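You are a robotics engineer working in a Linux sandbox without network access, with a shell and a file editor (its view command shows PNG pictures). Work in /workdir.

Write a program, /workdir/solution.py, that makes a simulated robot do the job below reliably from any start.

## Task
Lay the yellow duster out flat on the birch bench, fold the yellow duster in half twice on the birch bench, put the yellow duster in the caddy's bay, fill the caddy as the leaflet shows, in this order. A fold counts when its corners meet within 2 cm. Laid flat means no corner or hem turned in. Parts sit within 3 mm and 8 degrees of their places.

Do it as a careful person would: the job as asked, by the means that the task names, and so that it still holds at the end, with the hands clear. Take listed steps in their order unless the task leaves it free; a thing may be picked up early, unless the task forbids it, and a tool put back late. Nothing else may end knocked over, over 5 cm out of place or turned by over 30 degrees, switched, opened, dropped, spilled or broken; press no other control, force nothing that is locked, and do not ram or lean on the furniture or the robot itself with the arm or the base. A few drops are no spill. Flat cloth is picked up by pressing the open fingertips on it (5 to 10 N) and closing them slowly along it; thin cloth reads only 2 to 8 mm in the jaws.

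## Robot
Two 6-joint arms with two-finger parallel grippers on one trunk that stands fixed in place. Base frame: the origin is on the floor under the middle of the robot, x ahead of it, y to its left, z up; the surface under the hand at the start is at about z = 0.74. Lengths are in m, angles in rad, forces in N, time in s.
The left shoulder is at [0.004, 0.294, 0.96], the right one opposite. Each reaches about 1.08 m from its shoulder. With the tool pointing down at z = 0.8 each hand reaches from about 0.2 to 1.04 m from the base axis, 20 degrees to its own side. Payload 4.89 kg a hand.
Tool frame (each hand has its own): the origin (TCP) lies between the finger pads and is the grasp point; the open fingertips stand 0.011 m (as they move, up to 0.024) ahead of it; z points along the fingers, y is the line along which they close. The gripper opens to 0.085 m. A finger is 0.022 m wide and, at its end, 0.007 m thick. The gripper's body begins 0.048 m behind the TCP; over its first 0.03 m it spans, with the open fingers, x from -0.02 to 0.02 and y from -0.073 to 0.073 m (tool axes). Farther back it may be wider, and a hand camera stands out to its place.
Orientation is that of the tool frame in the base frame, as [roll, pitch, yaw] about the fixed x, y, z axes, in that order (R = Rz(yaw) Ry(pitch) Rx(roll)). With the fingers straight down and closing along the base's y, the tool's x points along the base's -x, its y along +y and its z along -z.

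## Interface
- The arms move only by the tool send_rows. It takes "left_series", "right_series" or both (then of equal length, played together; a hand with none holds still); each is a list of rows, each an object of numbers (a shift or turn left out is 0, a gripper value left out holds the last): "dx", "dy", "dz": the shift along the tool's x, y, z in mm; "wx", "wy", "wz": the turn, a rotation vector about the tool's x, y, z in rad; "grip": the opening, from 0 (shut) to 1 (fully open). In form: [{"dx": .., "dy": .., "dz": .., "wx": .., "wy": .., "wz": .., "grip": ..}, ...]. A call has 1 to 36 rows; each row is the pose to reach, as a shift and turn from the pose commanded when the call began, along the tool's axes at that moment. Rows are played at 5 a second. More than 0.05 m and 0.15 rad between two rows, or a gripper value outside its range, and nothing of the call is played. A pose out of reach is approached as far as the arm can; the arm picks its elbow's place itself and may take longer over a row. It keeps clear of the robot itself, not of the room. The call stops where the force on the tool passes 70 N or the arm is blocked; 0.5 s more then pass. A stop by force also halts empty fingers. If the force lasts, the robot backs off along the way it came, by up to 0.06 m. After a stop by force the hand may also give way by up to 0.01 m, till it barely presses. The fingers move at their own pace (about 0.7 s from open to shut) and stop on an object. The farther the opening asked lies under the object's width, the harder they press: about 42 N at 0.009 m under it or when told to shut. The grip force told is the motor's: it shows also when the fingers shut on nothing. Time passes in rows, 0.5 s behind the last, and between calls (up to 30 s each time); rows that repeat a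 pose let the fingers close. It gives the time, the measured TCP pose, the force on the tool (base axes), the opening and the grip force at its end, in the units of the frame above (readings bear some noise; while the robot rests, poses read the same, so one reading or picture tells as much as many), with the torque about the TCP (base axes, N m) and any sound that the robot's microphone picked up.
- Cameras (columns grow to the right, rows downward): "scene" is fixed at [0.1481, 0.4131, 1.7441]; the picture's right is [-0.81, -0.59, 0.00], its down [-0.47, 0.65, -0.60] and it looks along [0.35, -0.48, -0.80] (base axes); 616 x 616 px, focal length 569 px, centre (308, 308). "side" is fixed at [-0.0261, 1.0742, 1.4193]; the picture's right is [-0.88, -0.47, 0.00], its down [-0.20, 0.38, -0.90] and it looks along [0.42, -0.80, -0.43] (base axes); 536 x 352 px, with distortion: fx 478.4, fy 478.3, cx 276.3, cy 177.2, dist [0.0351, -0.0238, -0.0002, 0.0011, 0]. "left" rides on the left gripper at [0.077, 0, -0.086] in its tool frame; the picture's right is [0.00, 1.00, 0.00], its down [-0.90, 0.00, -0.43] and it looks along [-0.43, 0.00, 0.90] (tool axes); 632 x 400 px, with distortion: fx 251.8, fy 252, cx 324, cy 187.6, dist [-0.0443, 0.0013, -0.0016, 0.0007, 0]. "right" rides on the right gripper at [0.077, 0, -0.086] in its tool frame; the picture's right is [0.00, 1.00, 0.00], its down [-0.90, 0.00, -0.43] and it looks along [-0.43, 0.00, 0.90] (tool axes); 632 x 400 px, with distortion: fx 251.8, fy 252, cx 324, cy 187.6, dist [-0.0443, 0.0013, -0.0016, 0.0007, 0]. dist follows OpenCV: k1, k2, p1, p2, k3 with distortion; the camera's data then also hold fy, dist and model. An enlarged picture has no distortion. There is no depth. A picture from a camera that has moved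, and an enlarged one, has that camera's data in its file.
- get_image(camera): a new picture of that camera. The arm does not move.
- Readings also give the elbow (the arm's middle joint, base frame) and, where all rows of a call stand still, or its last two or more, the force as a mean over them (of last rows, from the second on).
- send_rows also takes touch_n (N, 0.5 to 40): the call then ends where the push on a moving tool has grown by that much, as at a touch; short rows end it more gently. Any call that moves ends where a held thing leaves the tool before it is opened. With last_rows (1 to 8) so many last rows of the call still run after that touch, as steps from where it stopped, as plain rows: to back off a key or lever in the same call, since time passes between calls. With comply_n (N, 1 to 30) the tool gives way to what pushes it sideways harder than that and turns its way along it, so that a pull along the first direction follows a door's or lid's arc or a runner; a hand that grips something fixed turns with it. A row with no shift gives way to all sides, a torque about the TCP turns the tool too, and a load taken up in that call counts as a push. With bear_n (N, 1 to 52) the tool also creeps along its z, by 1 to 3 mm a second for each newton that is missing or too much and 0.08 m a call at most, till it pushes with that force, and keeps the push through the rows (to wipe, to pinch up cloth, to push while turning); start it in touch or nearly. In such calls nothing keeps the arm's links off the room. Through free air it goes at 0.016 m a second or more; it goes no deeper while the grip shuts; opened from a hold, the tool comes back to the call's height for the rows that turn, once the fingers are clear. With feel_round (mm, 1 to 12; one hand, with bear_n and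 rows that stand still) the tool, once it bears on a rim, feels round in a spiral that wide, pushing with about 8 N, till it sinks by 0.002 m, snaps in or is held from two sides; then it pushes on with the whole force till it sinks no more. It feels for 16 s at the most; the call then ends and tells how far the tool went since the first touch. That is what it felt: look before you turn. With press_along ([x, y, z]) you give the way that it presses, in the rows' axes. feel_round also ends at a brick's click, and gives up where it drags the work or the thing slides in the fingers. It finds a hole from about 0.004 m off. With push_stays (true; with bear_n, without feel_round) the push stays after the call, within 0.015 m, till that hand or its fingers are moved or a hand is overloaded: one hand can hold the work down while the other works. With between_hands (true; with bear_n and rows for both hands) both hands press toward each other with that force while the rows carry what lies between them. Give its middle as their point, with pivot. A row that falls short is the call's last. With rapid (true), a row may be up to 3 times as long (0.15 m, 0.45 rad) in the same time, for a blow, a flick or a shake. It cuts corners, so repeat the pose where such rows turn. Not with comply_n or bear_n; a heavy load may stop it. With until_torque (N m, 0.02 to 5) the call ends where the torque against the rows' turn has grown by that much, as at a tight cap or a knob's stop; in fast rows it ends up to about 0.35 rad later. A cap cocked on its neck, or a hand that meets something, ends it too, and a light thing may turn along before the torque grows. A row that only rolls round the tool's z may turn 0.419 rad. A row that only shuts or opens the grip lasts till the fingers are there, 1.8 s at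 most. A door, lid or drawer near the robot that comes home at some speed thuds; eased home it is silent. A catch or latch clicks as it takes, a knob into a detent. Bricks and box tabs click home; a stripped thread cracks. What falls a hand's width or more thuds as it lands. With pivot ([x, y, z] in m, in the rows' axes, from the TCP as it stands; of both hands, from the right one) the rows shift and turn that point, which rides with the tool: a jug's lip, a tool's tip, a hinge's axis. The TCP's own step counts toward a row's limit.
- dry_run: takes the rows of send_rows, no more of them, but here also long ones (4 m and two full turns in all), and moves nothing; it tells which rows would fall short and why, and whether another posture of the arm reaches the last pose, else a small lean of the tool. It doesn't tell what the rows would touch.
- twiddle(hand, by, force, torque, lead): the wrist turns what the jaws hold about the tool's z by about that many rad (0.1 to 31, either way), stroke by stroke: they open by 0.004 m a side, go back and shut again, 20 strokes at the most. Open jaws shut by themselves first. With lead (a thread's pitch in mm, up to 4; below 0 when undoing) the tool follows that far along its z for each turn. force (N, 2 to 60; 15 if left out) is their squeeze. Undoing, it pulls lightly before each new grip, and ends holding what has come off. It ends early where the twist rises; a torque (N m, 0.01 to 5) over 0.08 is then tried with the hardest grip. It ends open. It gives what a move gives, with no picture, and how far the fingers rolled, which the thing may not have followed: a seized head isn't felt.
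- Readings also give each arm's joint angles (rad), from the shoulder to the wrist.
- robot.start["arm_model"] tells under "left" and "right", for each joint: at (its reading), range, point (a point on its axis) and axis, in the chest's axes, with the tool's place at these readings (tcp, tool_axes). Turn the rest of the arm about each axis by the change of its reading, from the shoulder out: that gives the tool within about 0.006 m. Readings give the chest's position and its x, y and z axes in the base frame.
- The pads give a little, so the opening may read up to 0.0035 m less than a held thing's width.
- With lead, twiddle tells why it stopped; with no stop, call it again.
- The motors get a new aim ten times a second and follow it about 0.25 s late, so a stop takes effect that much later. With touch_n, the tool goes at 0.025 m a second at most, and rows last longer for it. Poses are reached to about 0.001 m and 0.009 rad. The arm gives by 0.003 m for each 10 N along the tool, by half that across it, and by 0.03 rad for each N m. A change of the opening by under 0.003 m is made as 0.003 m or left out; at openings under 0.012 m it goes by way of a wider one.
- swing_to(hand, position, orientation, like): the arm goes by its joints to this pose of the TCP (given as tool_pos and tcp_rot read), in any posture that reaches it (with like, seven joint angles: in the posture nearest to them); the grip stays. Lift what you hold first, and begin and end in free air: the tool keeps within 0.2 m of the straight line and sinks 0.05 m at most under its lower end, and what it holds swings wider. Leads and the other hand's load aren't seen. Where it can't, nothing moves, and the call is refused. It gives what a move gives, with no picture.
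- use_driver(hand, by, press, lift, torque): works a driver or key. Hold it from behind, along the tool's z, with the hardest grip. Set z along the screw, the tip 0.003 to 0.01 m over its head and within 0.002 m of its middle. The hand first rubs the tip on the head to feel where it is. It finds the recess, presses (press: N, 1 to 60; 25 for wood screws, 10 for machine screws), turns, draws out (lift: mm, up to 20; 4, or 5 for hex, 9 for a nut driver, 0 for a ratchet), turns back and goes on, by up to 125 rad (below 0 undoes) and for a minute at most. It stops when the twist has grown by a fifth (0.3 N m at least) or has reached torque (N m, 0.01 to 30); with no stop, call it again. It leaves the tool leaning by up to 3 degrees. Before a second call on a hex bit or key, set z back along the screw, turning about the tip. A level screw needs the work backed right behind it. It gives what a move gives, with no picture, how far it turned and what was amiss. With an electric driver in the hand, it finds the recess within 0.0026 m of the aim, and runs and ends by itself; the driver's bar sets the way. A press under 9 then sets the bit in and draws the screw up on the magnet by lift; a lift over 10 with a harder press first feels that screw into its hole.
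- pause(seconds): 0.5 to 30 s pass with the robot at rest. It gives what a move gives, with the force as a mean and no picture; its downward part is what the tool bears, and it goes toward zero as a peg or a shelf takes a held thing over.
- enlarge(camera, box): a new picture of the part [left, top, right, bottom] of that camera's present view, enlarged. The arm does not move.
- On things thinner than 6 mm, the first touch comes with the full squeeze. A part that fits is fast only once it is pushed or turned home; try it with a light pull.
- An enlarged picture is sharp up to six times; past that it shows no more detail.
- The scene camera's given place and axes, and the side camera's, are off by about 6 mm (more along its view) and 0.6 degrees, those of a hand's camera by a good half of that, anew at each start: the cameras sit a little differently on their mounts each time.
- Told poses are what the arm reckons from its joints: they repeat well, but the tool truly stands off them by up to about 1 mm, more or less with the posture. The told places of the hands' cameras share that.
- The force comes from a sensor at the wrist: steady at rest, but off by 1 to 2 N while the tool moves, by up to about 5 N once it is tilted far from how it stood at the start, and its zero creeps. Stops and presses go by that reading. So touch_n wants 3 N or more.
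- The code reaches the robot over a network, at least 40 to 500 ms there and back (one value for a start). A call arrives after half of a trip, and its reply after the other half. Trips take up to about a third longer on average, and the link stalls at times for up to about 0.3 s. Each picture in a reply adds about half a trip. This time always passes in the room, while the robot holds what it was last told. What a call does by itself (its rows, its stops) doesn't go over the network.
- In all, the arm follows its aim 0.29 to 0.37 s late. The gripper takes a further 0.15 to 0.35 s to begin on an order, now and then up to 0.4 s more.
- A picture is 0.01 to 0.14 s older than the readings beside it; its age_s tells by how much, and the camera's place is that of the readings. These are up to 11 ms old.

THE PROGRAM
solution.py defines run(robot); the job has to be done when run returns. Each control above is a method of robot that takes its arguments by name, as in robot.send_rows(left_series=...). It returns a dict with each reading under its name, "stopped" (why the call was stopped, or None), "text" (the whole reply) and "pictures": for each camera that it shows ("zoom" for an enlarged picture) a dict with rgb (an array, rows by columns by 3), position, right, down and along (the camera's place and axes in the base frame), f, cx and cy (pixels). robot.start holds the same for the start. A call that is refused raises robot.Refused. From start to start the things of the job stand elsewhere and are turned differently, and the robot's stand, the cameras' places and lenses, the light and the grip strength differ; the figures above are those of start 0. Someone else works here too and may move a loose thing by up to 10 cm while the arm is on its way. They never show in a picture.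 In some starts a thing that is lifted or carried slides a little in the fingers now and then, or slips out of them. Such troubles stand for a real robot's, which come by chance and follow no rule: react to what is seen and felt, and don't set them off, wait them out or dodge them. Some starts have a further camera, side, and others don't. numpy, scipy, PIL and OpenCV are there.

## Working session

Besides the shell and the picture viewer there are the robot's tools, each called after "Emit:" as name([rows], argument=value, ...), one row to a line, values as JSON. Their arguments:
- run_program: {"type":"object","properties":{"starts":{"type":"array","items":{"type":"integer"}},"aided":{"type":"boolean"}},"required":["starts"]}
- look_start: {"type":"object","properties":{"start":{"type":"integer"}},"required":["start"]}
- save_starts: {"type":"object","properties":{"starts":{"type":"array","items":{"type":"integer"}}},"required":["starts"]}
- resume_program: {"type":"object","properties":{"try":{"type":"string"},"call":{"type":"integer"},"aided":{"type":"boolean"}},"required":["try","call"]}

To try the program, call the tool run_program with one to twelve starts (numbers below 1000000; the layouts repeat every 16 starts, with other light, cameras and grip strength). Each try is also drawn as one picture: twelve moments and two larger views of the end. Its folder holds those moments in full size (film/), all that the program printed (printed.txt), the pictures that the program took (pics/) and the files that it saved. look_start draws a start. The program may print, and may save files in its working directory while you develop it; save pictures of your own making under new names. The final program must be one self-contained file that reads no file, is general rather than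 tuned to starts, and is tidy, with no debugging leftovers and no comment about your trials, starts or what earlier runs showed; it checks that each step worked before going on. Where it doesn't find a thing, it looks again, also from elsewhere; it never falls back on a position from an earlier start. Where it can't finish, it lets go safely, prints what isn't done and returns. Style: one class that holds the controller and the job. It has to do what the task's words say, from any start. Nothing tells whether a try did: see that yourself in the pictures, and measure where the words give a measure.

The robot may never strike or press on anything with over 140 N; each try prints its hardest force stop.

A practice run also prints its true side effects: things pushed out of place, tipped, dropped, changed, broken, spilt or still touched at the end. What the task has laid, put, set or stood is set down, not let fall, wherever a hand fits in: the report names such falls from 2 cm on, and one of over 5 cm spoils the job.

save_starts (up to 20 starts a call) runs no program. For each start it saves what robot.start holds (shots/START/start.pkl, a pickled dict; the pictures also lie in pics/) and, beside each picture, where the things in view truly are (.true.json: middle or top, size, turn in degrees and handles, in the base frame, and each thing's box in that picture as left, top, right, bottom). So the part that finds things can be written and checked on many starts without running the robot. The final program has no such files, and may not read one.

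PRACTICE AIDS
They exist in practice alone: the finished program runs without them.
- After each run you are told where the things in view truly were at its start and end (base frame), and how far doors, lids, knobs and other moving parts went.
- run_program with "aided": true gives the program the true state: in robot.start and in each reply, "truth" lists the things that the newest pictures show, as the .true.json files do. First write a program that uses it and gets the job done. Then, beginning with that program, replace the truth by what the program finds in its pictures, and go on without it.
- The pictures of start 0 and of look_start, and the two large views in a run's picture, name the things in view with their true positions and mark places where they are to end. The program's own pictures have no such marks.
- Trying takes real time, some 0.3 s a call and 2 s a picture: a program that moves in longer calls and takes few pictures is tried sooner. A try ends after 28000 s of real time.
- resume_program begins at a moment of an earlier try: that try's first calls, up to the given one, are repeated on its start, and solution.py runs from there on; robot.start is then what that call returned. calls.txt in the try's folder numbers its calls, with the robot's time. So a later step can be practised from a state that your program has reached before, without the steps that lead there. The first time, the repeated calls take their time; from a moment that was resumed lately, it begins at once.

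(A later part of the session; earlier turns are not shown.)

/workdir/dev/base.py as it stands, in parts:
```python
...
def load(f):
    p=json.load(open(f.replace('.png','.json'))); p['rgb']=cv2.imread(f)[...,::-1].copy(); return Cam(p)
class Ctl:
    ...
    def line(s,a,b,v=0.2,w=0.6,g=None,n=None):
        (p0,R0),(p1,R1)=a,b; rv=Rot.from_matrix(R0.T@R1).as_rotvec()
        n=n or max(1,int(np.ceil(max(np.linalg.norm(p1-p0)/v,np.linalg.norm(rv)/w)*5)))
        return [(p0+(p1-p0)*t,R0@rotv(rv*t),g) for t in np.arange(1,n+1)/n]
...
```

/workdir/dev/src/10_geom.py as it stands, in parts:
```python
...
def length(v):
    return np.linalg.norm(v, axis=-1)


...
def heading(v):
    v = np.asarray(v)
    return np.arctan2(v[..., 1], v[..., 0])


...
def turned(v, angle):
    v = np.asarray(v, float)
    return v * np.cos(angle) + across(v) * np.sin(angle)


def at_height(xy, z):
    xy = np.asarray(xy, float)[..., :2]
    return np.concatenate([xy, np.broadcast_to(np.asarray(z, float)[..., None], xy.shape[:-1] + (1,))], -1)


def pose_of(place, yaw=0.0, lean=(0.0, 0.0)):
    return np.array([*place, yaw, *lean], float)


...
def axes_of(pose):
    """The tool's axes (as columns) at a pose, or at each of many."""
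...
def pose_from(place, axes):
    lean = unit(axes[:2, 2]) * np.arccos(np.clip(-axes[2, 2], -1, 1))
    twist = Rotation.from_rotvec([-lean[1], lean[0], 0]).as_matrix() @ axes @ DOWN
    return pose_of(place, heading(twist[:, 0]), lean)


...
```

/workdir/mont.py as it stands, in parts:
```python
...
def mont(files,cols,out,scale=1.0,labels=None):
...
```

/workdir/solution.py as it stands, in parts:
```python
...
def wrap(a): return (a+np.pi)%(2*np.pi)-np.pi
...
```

View /workdir/v/a.png

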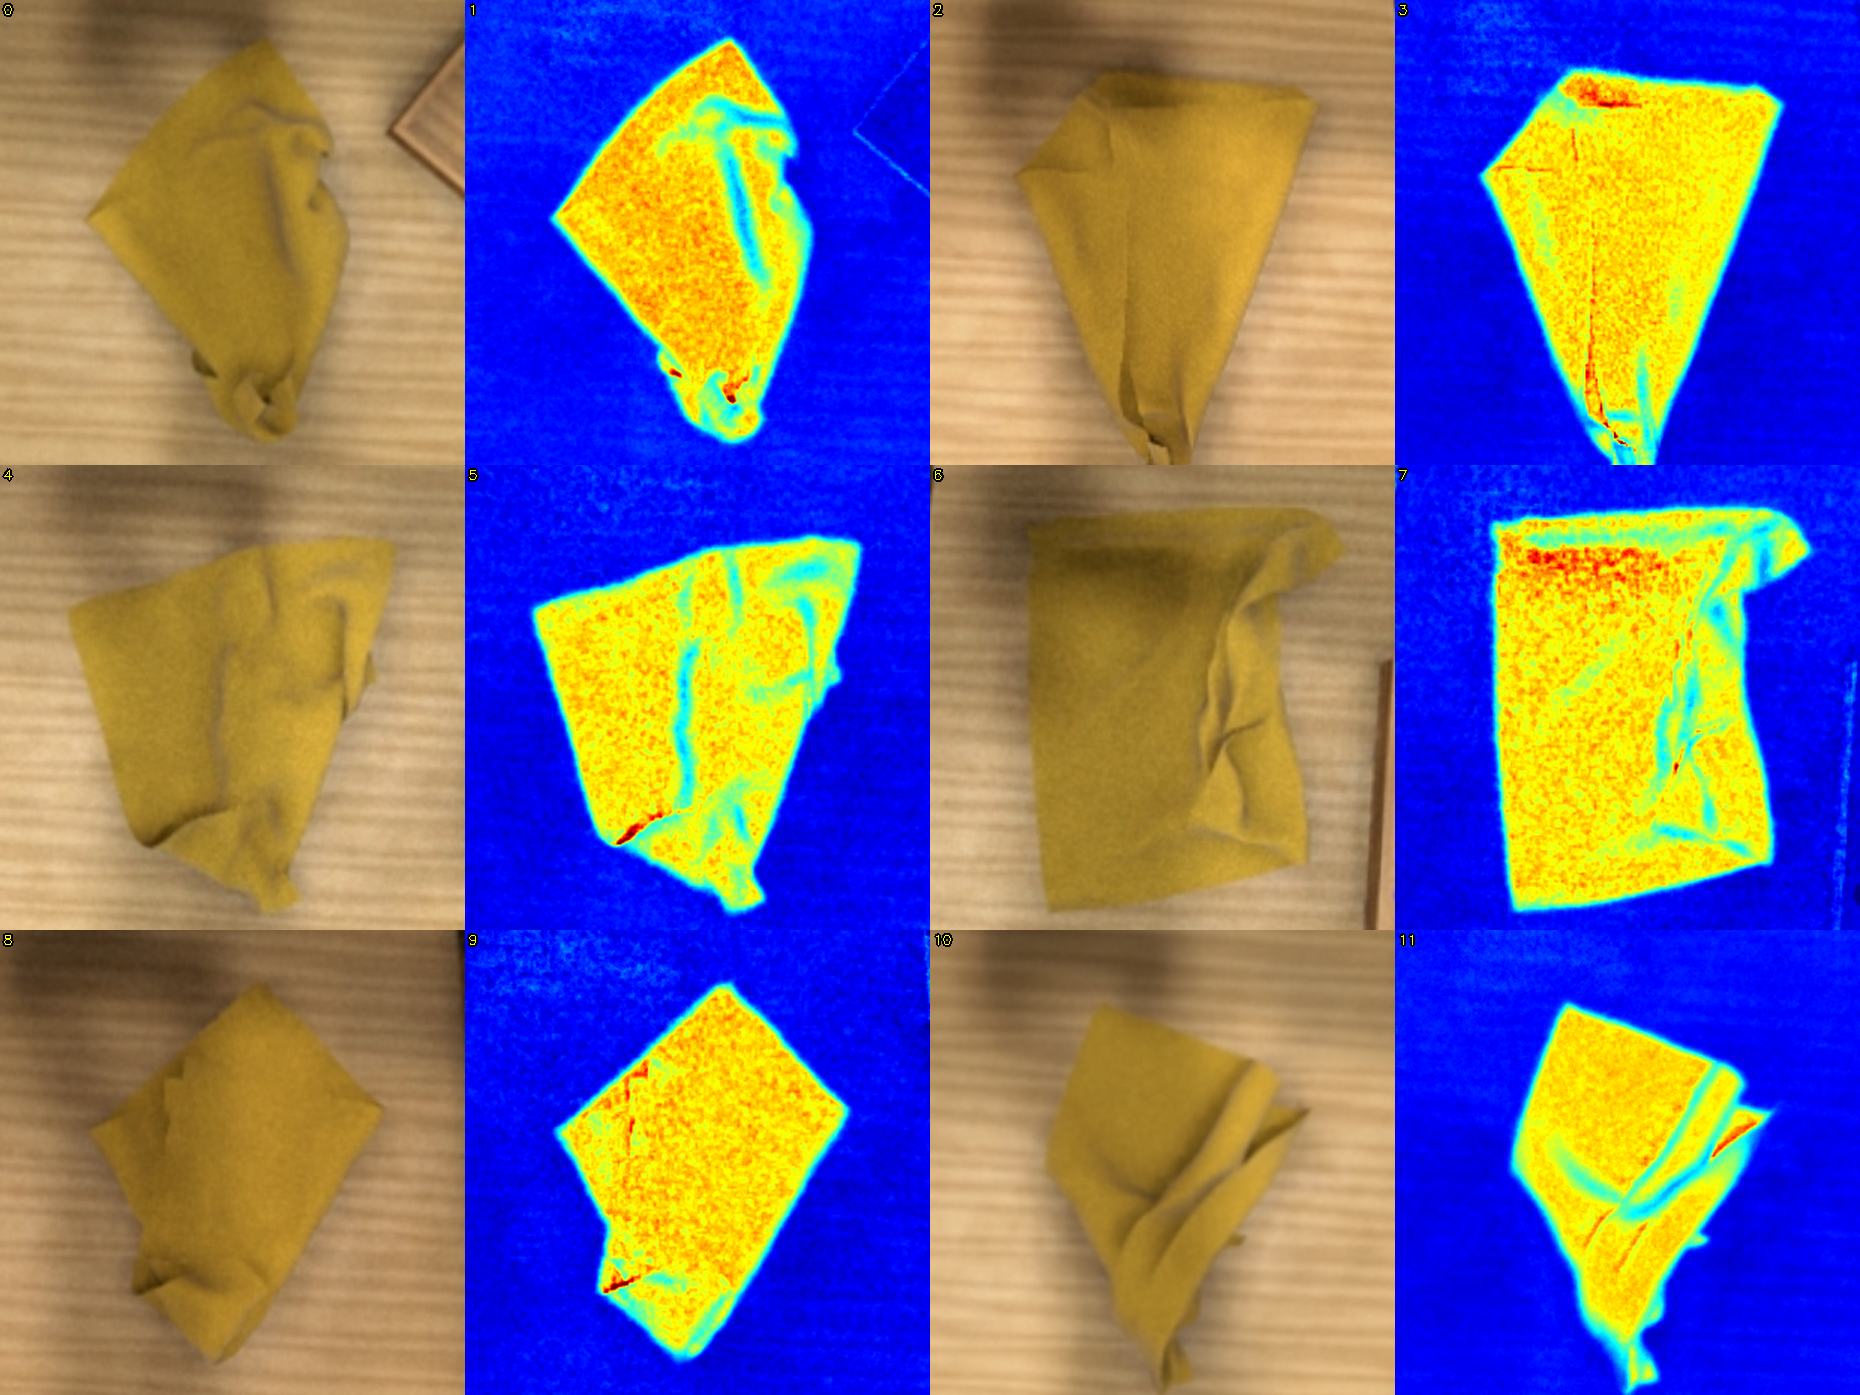

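```bash
cd /workdir/dev; cat > src/20_cam.py <<'E'


# ---------------------------------------------------------------- pictures

def project(view, points):
    """Pixel places (column, row) of points in a view."""
    local = (np.asarray(points, float) - view.eye) @ view.axes.T
    depth = np.maximum(local[..., 2], 1e-3)
    x, y = np.clip(local[..., 0] / depth, -2, 2), np.clip(local[..., 1] / depth, -2, 2)
    k1, k2, p1, p2, k3 = view.dist
    r2 = x * x + y * y
    gain = 1 + r2 * (k1 + r2 * (k2 + r2 * k3))
    u = x * gain + 2 * p1 * x * y + p2 * (r2 + 2 * x * x)
    v = y * gain + p1 * (r2 + 2 * y * y) + 2 * p2 * x * y
    return np.stack([u * view.focal[0], v * view.focal[1]], -1) + view.centre


def sample(image, pixels):
    """An image's values at pixel places, zero outside of it."""
    flat = np.asarray(pixels, np.float32).reshape(-1, 2)
    count = len(flat)
    grid = np.resize(flat, (-(-count // 1024), 1024, 2))
    values = cv2.remap(image, grid, None, cv2.INTER_LINEAR).reshape((-1,) + image.shape[2:])
    return values[:count].reshape(np.shape(pixels)[:-1] + image.shape[2:])


def plan_grid(low, high, step):
    """The places (x, y) of the cells of a map of the bench; rows run along x."""
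    return np.stack(np.meshgrid(np.arange(low[0], high[0], step), np.arange(low[1], high[1], step), indexing="ij"), -1)


def tones(rgb):
    """Log brightness, redness (red over green) and yellowness (green over blue) of colours."""
    logs = np.log(np.asarray(rgb, np.float32) + 4)
    return np.stack([logs.mean(-1), logs[..., 0] - logs[..., 1], logs[..., 1] - logs[..., 2]], -1)


def mounted(view, mount):
    """The view with its camera shifted and turned by the mount's error, in the camera's axes."""
    axes = Rotation.from_rotvec(mount[3:]).as_matrix() @ view.told_axes
    return SimpleNamespace(**{**vars(view), "eye": view.told_eye + mount[:3] @ view.told_axes, "axes": axes})


def view_from(picture):
    left, _, right = np.linalg.svd(np.array([picture["right"], picture["down"], picture["along"]], float))
    return SimpleNamespace(rgb=np.ascontiguousarray(picture["rgb"]), told_eye=np.array(picture["position"], float),
                           told_axes=left @ right, focal=(picture["f"], picture.get("fy", picture["f"])),
                           centre=np.array([picture["cx"], picture["cy"]]) - 0.5,
                           dist=np.array(picture.get("dist", np.zeros(5)), float))
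E
cat > src/50_ctl.py <<'E'


class CaddyJob:
    """Controls the two arms and does the job with them."""

    def __init__(self, robot):
        self.robot = robot
        self.reading = dict(robot.start)
        chest = np.array(self.reading["chest axes"]).T
        self.shoulder = {hand: self.reading["chest position"] + chest @ robot.start["arm_model"][hand]["point"][0]
                         for hand in HANDS}
        self.aim = {hand: self.measured(hand) for hand in HANDS}
        self.aim_known = dict.fromkeys(HANDS, True)
        self.opening = dict.fromkeys(HANDS, OPEN)
        self.mount = {hand: np.zeros(6) for hand in HANDS}
        self.corner = None          # the bench's near right corner
        self.caddy = None           # x, y and yaw
        self.blocks = []            # boxes (centre, yaw, half sizes) round things that stay where they are
        self.parts = []

    # ------------------------------------------------------------ moving

    def measured(self, hand):
        axes = Rotation.from_euler("xyz", self.reading[hand + "_tcp_rot"]).as_matrix()
        return self.unwound(hand, pose_from(self.reading[hand + "_tool_pos"], axes))

    def force(self, hand):
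        return np.array(self.reading[hand + "_contact_force"])

    def width(self, hand):
        return self.reading[hand + "_grip_width"]

    def unwound(self, hand, poses):
        """The same poses, with yaw counted from the middle of the wrist's range."""
        poses = np.array(poses, float)
        out = (poses[..., :3] - 0.242 * axes_of(poses)[..., 2] - self.shoulder[hand])[..., :2]
        pan = heading(out) + np.sign(self.shoulder[hand][1]) * np.arcsin(np.minimum(0.134 / length(out), 1))
        poses[..., 3] = pan + wrap(poses[..., 3] - pan)
        return poses

    def play(self, rows, grips=None, **options):
        """Send each hand through its poses, one a row; tells why the robot stopped early, if it did."""
        count = len(next(iter(rows.values())))
        for first in range(0, count, 36):
            series = {}
            for hand, poses in rows.items():
                poses = np.asarray(poses)[first:first + 36]
                axes = axes_of(self.aim[hand])
                steps = np.hstack([(poses[:, :3] - self.aim[hand][:3]) @ axes * 1000,
                                   Rotation.from_matrix(axes.T @ axes_of(poses)).as_rotvec()])
                series[hand + "_series"] = [dict(zip(("dx", "dy", "dz", "wx", "wy", "wz"), step))
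                                            for step in steps.tolist()]
                if grips is not None:
                    for row, opening in zip(series[hand + "_series"], grips[first:first + 36]):
                        row["grip"] = float(np.clip(opening / OPEN, 0, 1))
                        self.opening[hand] = opening
                self.aim[hand] = poses[-1].copy()
            reply = self.robot.send_rows(**series, **options)
            self.reading.update(reply)
            for hand in rows:
                cut_short = reply["stopped"] or "bear_n" in options or hand + " hand out of reach" in reply["text"]
                if cut_short or not self.aim_known[hand]:
                    self.aim[hand] = self.measured(hand)
                    self.aim_known[hand] = not cut_short and length(self.force(hand)) < 3
            if reply["stopped"]:
                return reply["stopped"]
        return None

    def rows_through(self, goals, speed):
        """Rows that lead each hand through its waypoints, all in step, easing in and out."""
        ways = {hand: np.vstack([self.aim[hand], self.unwound(hand, np.atleast_2d(poses))])
                for hand, poses in goals.items()}
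        legs = [np.diff(points, axis=0) for points in ways.values()]
        spans = np.max([np.maximum(length(leg[:, :3]) / speed, (np.abs(leg[:, 3]) + length(leg[:, 4:])) / 0.72)
                        for leg in legs], 0) + 1e-6
        knots = np.concatenate([[0], np.cumsum(spans)])
        count = int(np.ceil(knots[-1] * 5))
        pace = np.array([0.5] + [1.0] * (count - 1) + [0.5]) if count > 2 else np.ones(count)
        times = np.cumsum(pace) / pace.sum() * knots[-1]
        return {hand: np.stack([np.interp(times, knots, column) for column in points.T], 1)
                for hand, points in ways.items()}

    def move(self, goals, speed=0.24, grip=None, **options):
        rows = self.rows_through(goals, speed)
        count = len(next(iter(rows.values())))
        return self.play(rows, None if grip is None else [grip] * count, **options)

    def set_grip(self, hands, openings, **options):
        """Work the fingers through these openings while the hands stand still."""
        return self.play({hand: [self.aim[hand]] * len(openings) for hand in hands}, openings, **options)

    # ------------------------------------------------------------ looking

    def look(self, hand, at=None):
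        """A picture from a hand's camera; given points, an enlarged one that just shows them."""
        if at is None:
            picture = self.robot.get_image(camera=hand)["pictures"][hand]
        else:
            whole = self.camera_of(hand)
            pixels = project(whole, at)
            size = np.array(whole.rgb.shape[1::-1])
            low, high = pixels.min(0), pixels.max(0)
            half = size / 2 * np.clip(np.max((high - low) / size), 1 / 6, 1)
            middle = np.clip((low + high) / 2, half, size - half)
            box = np.round([*(middle - half), *(middle + half)]).astype(int).tolist()
            picture = self.robot.enlarge(camera=hand, box=box)["pictures"]["zoom"]
        view = view_from(picture)
        view.hand, view.pose, view.opening = hand, self.measured(hand), self.width(hand)
        return mounted(view, self.mount[hand])

    def camera_of(self, hand, pose=None):
        """The hand's camera as it would stand at a pose."""
        view, start = view_from(self.robot.start["pictures"][hand]), self.robot.start
        first = Rotation.from_euler("xyz", start[hand + "_tcp_rot"]).as_matrix()
        pose = self.aim[hand] if pose is None else pose
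        change = axes_of(pose) @ first.T
        view.told_eye = pose[:3] + change @ (view.told_eye - start[hand + "_tool_pos"])
        view.told_axes = view.told_axes @ change.T
        return mounted(view, self.mount[hand])

    @staticmethod
    def viewpoint(target, distance, yaw, slant=(0.0, 0.0)):
        """The pose that has the target in the clear part of the picture, seen along a slant from above."""
        axes = axes_of(pose_of(target, yaw, slant))
        axes = axes @ Rotation.from_rotvec([0, 0.2, 0]).as_matrix()
        sight = axes_of(pose_of(target, yaw, slant))[:, 2]
        return pose_from(target - distance * sight - axes @ [0.077, 0, -0.086], axes)
E
cat > src/90_run.py <<'E'


def run(robot):
    CaddyJob(robot).run()
E
cat > devlib.py <<'E'


import pickle, time
np.set_printoptions(precision=4,suppress=True,linewidth=200)
class Spy:
    "wraps the robot: logs calls, keeps the truth"
    def __init__(s,robot):
        s._r=robot; s.start=robot.start; s.Refused=robot.Refused; s.truth=robot.start.get('truth'); s.n=0; s.f=open('log.txt','a',buffering=1); s.t=0
    def __getattr__(s,k):
        f=getattr(s._r,k)
        def g(**kw):
            r=f(**kw); s.n+=1; s.t=r.get('time_s',s.t)
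            if r.get('truth'): s.truth=r['truth']
            odd=[l[:170] for l in r['text'].split('\n') if not l.startswith(('left_','right_','chest','time_s','left joints','right joints','taken','stops so far')) and ' times; it has' not in l]
            if odd: s.log('   !',k,odd)
            return r
        return g
    def log(s,*a): print(f'[{s.n} {s.t:.0f}]',*a,file=s.f)
    def thing(s,n):
        t=[t for t in (s.truth or []) if n in t['name']]
        return t[0] if t else None
class Dev(CaddyJob):
    def __init__(s,robot):
        super().__init__(Spy(robot)); s.k=0; s.log=s.robot.log; s.tag=''
    def look(s,hand,at=None):
        v=super().look(hand,at); s.k+=1
        d={k:x for k,x in vars(v).items() if isinstance(x,(np.ndarray,tuple,str,float)) and (k=='rgb' or np.size(x)<100)}
        d['rgb']=cv2.imencode('.png',v.rgb)[1]; d['truth']=s.robot.truth; d['call']=s.robot.n; d['tag']=s.tag
        pickle.dump(d,open('view%03d.pkl'%s.k,'wb')); return v
    def cl(s,tag=''):
        t=s.robot.thing('duster')
        if t: s.log(tag,'duster',t['own_corners'],t['lies_open'],t['top_z'])
    def st(s,h,tag=''): s.log(tag,h,s.measured(h),'err',(s.measured(h)-s.aim[h])[:3]*1000,'F',s.force(h),'w',s.width(h))
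E
cat > build.sh <<'E'
#!/bin/bash
# usage: build.sh [experiment.py]
cd /workdir/dev
if [ -n "$1" ]; then cat $(ls src/[0-8]*.py) devlib.py "$@" > ../solution.py; else cat src/*.py > ../solution.py; fi
cat $(ls src/[0-8]*.py) > lib.py
python3 -m py_compile ../solution.py && echo built $(wc -l < ../solution.py) lines $(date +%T)
E
chmod +x build.sh
cat > e3.py <<'E'
def run(robot):
    j=Dev(robot); T=j.robot.thing
    b=T('bench')['top']; cd=T('finishing caddy'); c=np.array(cd['centre']); bay=np.array(T('bay')['top'])
    H=at_height(c+(c-bay)*1.3,0.769); sq=np.array([[a,e,0] for a in(-1,1) for e in(-1,1)])
    j.tag='survey'
    j.move({'left':j.viewpoint(at_height([0.55,0.05],BENCH),0.5,0),'right':j.viewpoint(at_height([0.52,-0.33],BENCH),0.45,0)})
    j.look('left'); j.look('right')
    j.tag='cal'
    for yaw,sl in ((0,(0,0)),(1.8,(0.2,-0.2)),(-1.8,(0.2,-0.2))):
        j.move({'left':j.viewpoint(H,0.27,yaw-0.4,sl)}); j.look('left',H+sq*0.11)
    j.tag='survey'
    j.move({'left':j.viewpoint(at_height([0.55,0.4],BENCH),0.5,0)}); j.look('left')
    j.tag='cal'
    for yaw,sl in ((0,(0,0)),(1.8,(0.2,0.2)),(-1.8,(0.2,0.2))):
        j.move({'right':j.viewpoint(H,0.27,yaw+0.4,sl)}); j.look('right',H+sq*0.11)
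    j.tag='parts'
    B=at_height([b[0]-0.2,b[1]-0.36],0.76)
    for yaw,sl in ((0,(0,0)),(0,(0.5,-0.1)),(0,(0,-0.55)),(0,(-0.3,-0.3))):
        j.move({'right':j.viewpoint(B,0.36,yaw,sl)}); j.look('right',B+sq*[0.2,0.17,0])
    j.tag='close'
    for t in [t for t in j.robot.truth if t['name'].split()[-1] in('bottle','jar','brush')][::3]:
        P=np.array(t['centre'])
        j.move({'right':j.viewpoint(P,0.25,0,(0.3,-0.3))}); j.look('right',P+sq*0.05)
E
./build.sh e3.py
```

```text
built 384 lines 13:39:04
```

Emit:
run_program(starts=[0,3,7], aided=true)

```text
start 0: the program ran to its end; ended at 56 s after 33 calls; force stops 0; side effects: none; picture: runs/006_start0/film.png
truly, at the start (base frame, m): yellow duster middle [0.462, 0.335, 0.758], its own corners [[0.462, 0.3, 0.741], [0.361, 0.349, 0.751], [0.391, 0.268, 0.77], [0.593, 0.308, 0.741]], 29% lying open; birch bench top [0.685, 0.07, 0.74], turned 90.0 degrees; caddy's bay top [0.522, 0.105, 0.747], turned -40.0 degrees; finishing caddy middle [0.479, 0.053, 0.754], turned -40.0 degrees; pine stain bottle middle [0.529, -0.273, 0.783], turned -105.0 degrees; cherry stain bottle middle [0.432, -0.406, 0.752], turned 2.0 degrees; mahogany stain bottle middle [0.37, -0.171, 0.783], turned -170.0 degrees; walnut stain bottle middle [0.302, -0.306, 0.752], turned -90.0 degrees; ebony stain bottle middle [0.435, -0.335, 0.783], turned 110.0 degrees; clear wax jar middle [0.374, -0.246, 0.772], turned -3.0 degrees; dark wax jar middle [0.51, -0.205, 0.772], turned -90.0 degrees; gilt cream jar middle [0.44, -0.27, 0.772], turned -90.0 degrees; stubby wax brush middle [0.58, -0.238, 0.81], turned -90.0 degrees; stubby wax brush middle [0.58, -0.302, 0.81], turned -90.0 degrees; stain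 board middle [0.475, -0.27, 0.756], turned -90.0 degrees; caddy leaflet middle [0.799, 0.128, 0.873], turned -97.0 degrees
truly, at the end (base frame, m): yellow duster middle [0.462, 0.335, 0.758], its own corners [[0.462, 0.3, 0.741], [0.361, 0.349, 0.751], [0.391, 0.268, 0.77], [0.593, 0.308, 0.741]], 29% lying open; birch bench top [0.685, 0.07, 0.74], turned 90.0 degrees; caddy's bay top [0.522, 0.105, 0.747], turned -40.0 degrees; finishing caddy middle [0.479, 0.053, 0.754], turned -40.0 degrees; pine stain bottle middle [0.529, -0.273, 0.783], turned -105.0 degrees; cherry stain bottle middle [0.432, -0.406, 0.752], turned 2.0 degrees; mahogany stain bottle middle [0.37, -0.171, 0.783], turned -170.0 degrees; walnut stain bottle middle [0.302, -0.306, 0.752], turned -90.0 degrees; ebony stain bottle middle [0.435, -0.335, 0.783], turned 110.0 degrees; clear wax jar middle [0.374, -0.246, 0.772], turned -3.0 degrees; dark wax jar middle [0.51, -0.205, 0.772], turned -90.0 degrees; gilt cream jar middle [0.44, -0.27, 0.772], turned -90.0 degrees; stubby wax brush middle [0.58, -0.238, 0.81], turned -90.0 degrees; stubby wax brush middle [0.58, -0.302, 0.81], turned -90.0 degrees; stain board middle [0.475, -0.27, 0.756], turned -90.0 degrees; teal t-shirt middle [0.653, 0.595, 0.774], its own corners (two of the hem, then the upper outer ends) [[0.722, 0.595, 0.742], [0.666, 0.595, 0.741], [0.625, 0.689, 0.741], [0.712, 0.513, 0.745]], the middle of its top edge [0.562, 0.601, 0.741], 21% lying open

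start 3: the program ran to its end; ended at 54 s after 33 calls; force stops 0; side effects: none; picture: runs/006_start3/film.png
truly, at the start (base frame, m): yellow duster middle [0.637, 0.338, 0.758], its own corners [[0.622, 0.298, 0.741], [0.554, 0.331, 0.741], [0.678, 0.313, 0.776], [0.766, 0.309, 0.741]], 25% lying open; birch bench top [0.785, 0.07, 0.74], turned 90.0 degrees; caddy's bay top [0.643, -0.033, 0.747], turned -92.0 degrees; finishing caddy middle [0.576, -0.031, 0.754], turned -92.0 degrees; pine stain bottle middle [0.556, -0.332, 0.783], turned -113.0 degrees; cherry stain bottle middle [0.585, -0.413, 0.752], turned 0.0 degrees; mahogany stain bottle middle [0.475, -0.228, 0.783], turned 139.0 degrees; walnut stain bottle middle [0.524, -0.416, 0.752], turned -7.0 degrees; ebony stain bottle middle [0.407, -0.277, 0.752], turned -90.0 degrees; clear wax jar middle [0.406, -0.405, 0.759], turned -25.0 degrees; dark wax jar middle [0.748, -0.401, 0.759], turned -132.0 degrees; gilt cream jar middle [0.54, -0.27, 0.772], turned -90.0 degrees; stubby wax brush middle [0.68, -0.238, 0.81], turned -90.0 degrees; stubby wax brush middle [0.68, -0.302, 0.81], turned -90.0 degrees; stain board middle [0.575, -0.27, 0.756], turned -90.0 degrees; caddy leaflet middle [0.911, -0.036, 0.873], turned -97.0 degrees
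truly, at the end (base frame, m): yellow duster middle [0.637, 0.338, 0.758], its own corners [[0.622, 0.298, 0.741], [0.554, 0.331, 0.741], [0.678, 0.313, 0.776], [0.766, 0.309, 0.741]], 25% lying open; birch bench top [0.785, 0.07, 0.74], turned 90.0 degrees; caddy's bay top [0.643, -0.033, 0.747], turned -92.0 degrees; finishing caddy middle [0.576, -0.031, 0.754], turned -92.0 degrees; pine stain bottle middle [0.556, -0.332, 0.783], turned -113.0 degrees; cherry stain bottle middle [0.585, -0.413, 0.752], turned 0.0 degrees; mahogany stain bottle middle [0.475, -0.228, 0.783], turned 139.0 degrees; walnut stain bottle middle [0.524, -0.416, 0.752], turned -7.0 degrees; ebony stain bottle middle [0.407, -0.277, 0.752], turned -90.0 degrees; clear wax jar middle [0.406, -0.405, 0.759], turned -25.0 degrees; dark wax jar middle [0.748, -0.401, 0.759], turned -132.0 degrees; gilt cream jar middle [0.54, -0.27, 0.772], turned -90.0 degrees; stubby wax brush middle [0.68, -0.238, 0.81], turned -90.0 degrees; stubby wax brush middle [0.68, -0.302, 0.81], turned -90.0 degrees; stain board middle [0.575, -0.27, 0.756], turned -90.0 degrees; caddy leaflet middle [0.911, -0.036, 0.873], turned -97.0 degrees

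start 7: the program ran to its end; ended at 52 s after 33 calls; force stops 0; side effects: none; picture: runs/006_start7/film.png
truly, at the start (base frame, m): yellow duster middle [0.557, 0.267, 0.754], its own corners [[0.544, 0.231, 0.741], [0.465, 0.274, 0.741], [0.482, 0.222, 0.767], [0.705, 0.248, 0.741]], 32% lying open; birch bench top [0.735, 0.07, 0.74], turned 90.0 degrees; caddy's bay top [0.479, -0.004, 0.747], turned 86.0 degrees; finishing caddy middle [0.546, -0.008, 0.754], turned 86.0 degrees; pine stain bottle middle [0.636, -0.186, 0.783], turned 86.0 degrees; cherry stain bottle middle [0.554, -0.137, 0.765], turned -174.0 degrees; mahogany stain bottle middle [0.574, -0.237, 0.783], turned -46.0 degrees; walnut stain bottle middle [0.682, -0.415, 0.752], turned -1.0 degrees; ebony stain bottle middle [0.483, -0.297, 0.783], turned 103.0 degrees; clear wax jar middle [0.492, -0.196, 0.772], turned -109.0 degrees; dark wax jar middle [0.559, -0.344, 0.772], turned -10.0 degrees; gilt cream jar middle [0.347, -0.201, 0.759], turned 86.0 degrees; stubby wax brush middle [0.637, -0.238, 0.81], turned -92.0 degrees; stubby wax brush middle [0.635, -0.302, 0.81], turned -92.0 degrees; caddy leaflet middle [0.861, 0.074, 0.873], turned -86.0 degrees; stain board middle [0.531, -0.267, 0.756], turned -92.0 degrees
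truly, at the end (base frame, m): yellow duster middle [0.557, 0.267, 0.754], its own corners [[0.544, 0.231, 0.741], [0.465, 0.274, 0.741], [0.482, 0.222, 0.767], [0.705, 0.248, 0.741]], 32% lying open; birch bench top [0.735, 0.07, 0.74], turned 90.0 degrees; caddy's bay top [0.479, -0.004, 0.747], turned 86.0 degrees; finishing caddy middle [0.546, -0.008, 0.754], turned 86.0 degrees; pine stain bottle middle [0.636, -0.186, 0.783], turned 86.0 degrees; cherry stain bottle middle [0.554, -0.137, 0.765], turned -174.0 degrees; mahogany stain bottle middle [0.574, -0.237, 0.783], turned -46.0 degrees; walnut stain bottle middle [0.682, -0.415, 0.752], turned -1.0 degrees; ebony stain bottle middle [0.483, -0.297, 0.783], turned 103.0 degrees; clear wax jar middle [0.492, -0.196, 0.772], turned -109.0 degrees; dark wax jar middle [0.559, -0.344, 0.772], turned -10.0 degrees; gilt cream jar middle [0.347, -0.201, 0.759], turned 86.0 degrees; stubby wax brush middle [0.637, -0.238, 0.81], turned -92.0 degrees; stubby wax brush middle [0.635, -0.302, 0.81], turned -92.0 degrees; stain board middle [0.531, -0.267, 0.756], turned -92.0 degrees; caddy leaflet middle [0.861, 0.074, 0.873], turned -86.0 degrees
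```

```bash
cd /workdir/dev; cat ../runs/006*/log.txt; cat > dv.py <<'E'
from lib import *
import pickle,glob,sys,json,time
sys.path.append('/workdir'); from mont import mont
np.set_printoptions(precision=4,suppress=True,linewidth=200)
def lv(f,mount=np.zeros(6)):
    d=pickle.load(open(f,'rb')); d['rgb']=cv2.imdecode(d['rgb'],1); d['file']=f
    v=SimpleNamespace(**d)
    return v if mount is None else mounted(v,mount)
def views(d,tag=None,mount=None):
    V=[lv(f,mount) for f in sorted(glob.glob(f'/workdir/runs/{d}/view*.pkl'))]
    return [v for v in V if tag is None or v.tag==tag]
def bgr(v): return np.ascontiguousarray((v.rgb if hasattr(v,'rgb') else v)[...,::-1])
def thing(v,n):
    t=[t for t in v.truth if n in t['name']]; return t[0] if t else None
def show(ims,cols,labels=None,out='a',maxw=1900):
    w=max(i.shape[1] for i in ims); mont(ims,cols,f'/workdir/v/{out}.png',min(1,maxw/cols/w),labels)
E
python3 -c "
from dv import *
V=views('006_start3')
show([bgr(v) for v in V[:16]],4)
"
```

```text
(no output)
```

View /workdir/v/a.png

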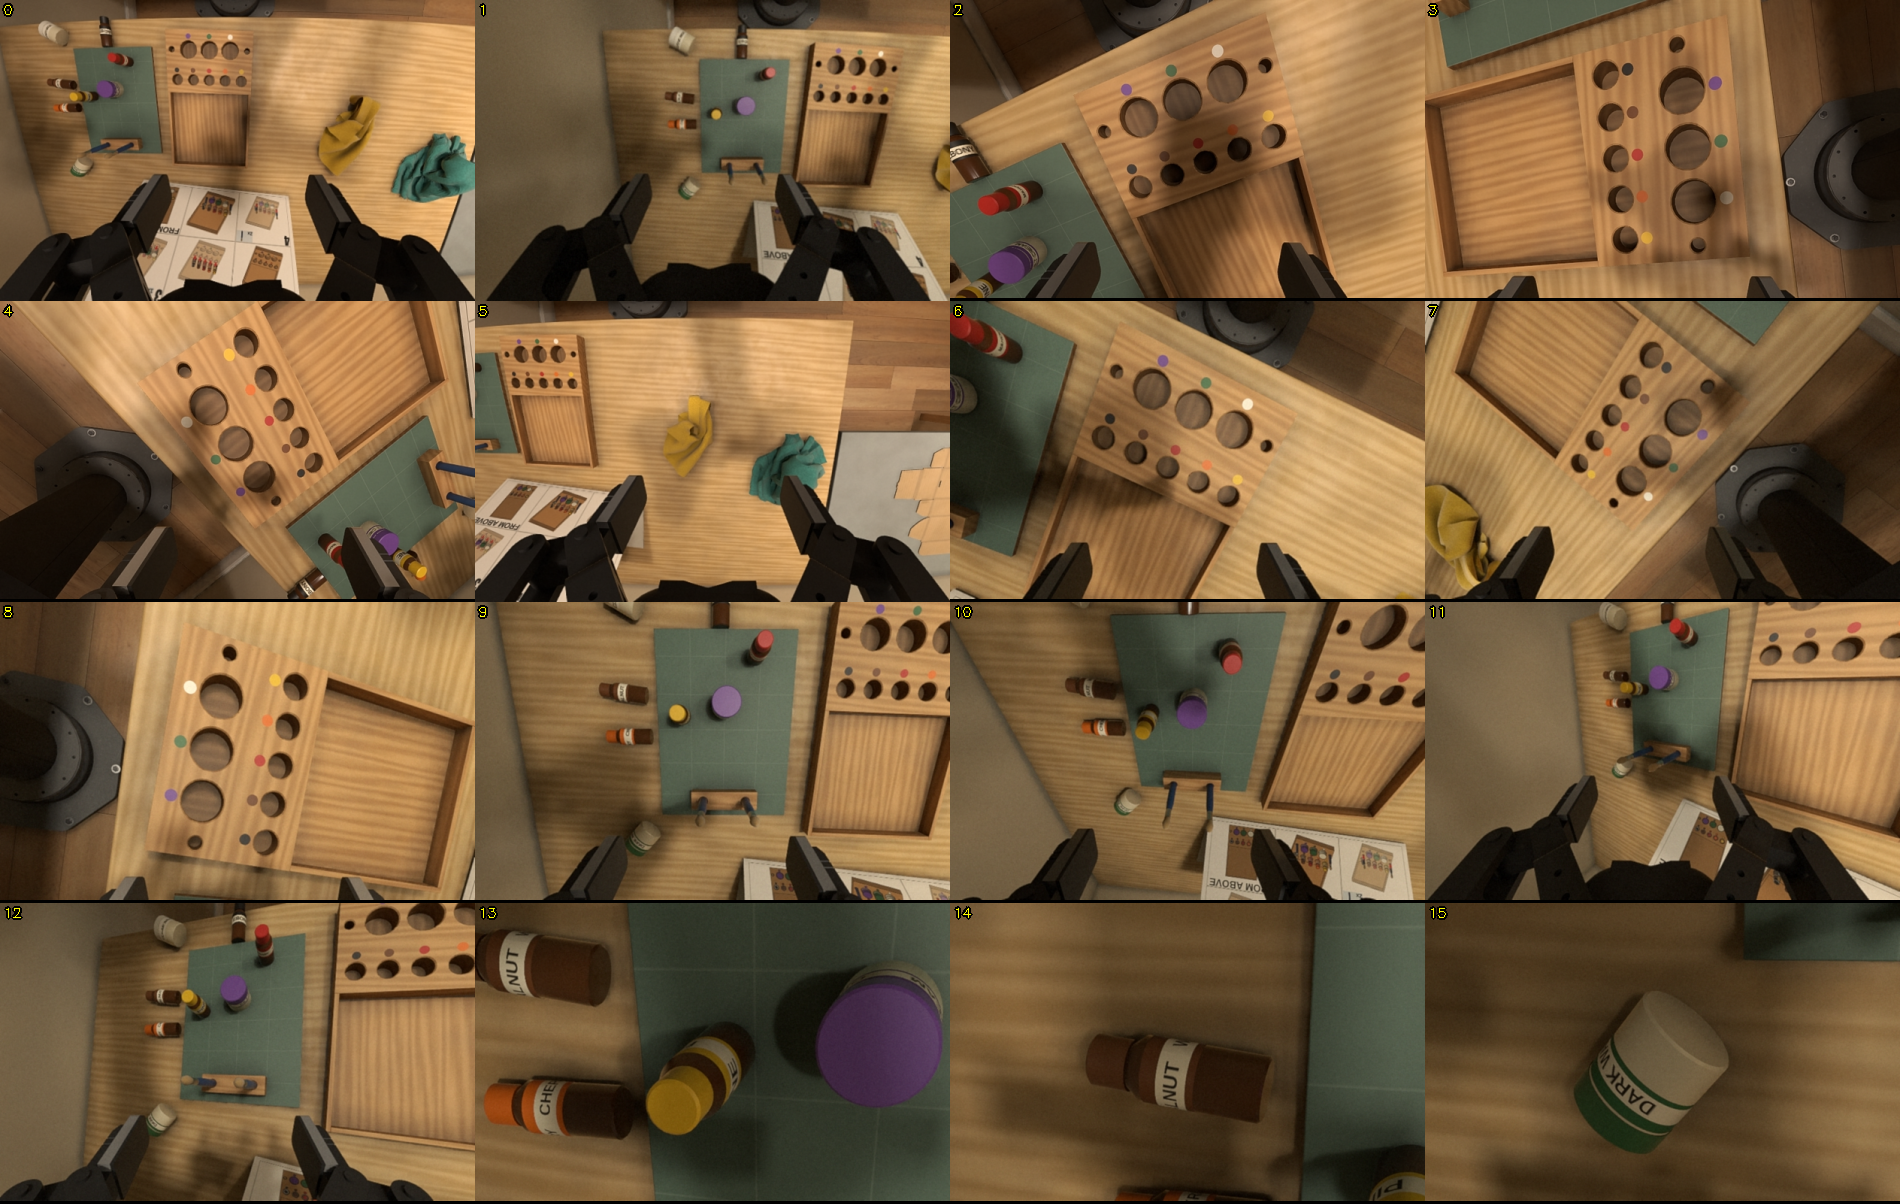

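```bash
cd /workdir/dev; cat > m1.py <<'E'
from dv import *
V=views('006_start3','cal',np.zeros(6)); v=V[5]; t=thing(v,'finishing'); print(t)
G=plan_grid((-0.11,-0.175),(0.11,0.175),0.0002)
P=at_height(turned(G,np.radians(t['yaw']))+t['centre'][:2],0.769)
im=bgr(sample(v.rgb,project(v,P)))
for x in np.arange(-100,101,20): cv2.putText(im,str(x),(0,int((x+110)*5)),0,0.4,(255,255,0)); cv2.line(im,(30,int((x+110)*5)),(45,int((x+110)*5)),(255,255,0))
for y in np.arange(-160,161,20): cv2.putText(im,str(y),(int((y+175)*5),12),0,0.4,(255,255,0)); cv2.line(im,(int((y+175)*5),15),(int((y+175)*5),30),(255,255,0))
show([im],1)
E
python3 m1.py
```

```text
{'name': 'finishing caddy', 'centre': [0.576, -0.031, 0.754], 'size': [0.2, 0.33, 0.029], 'yaw': -92.0, 'tilt': 0, 'foot_top_z': [0.74, 0.769]}
```

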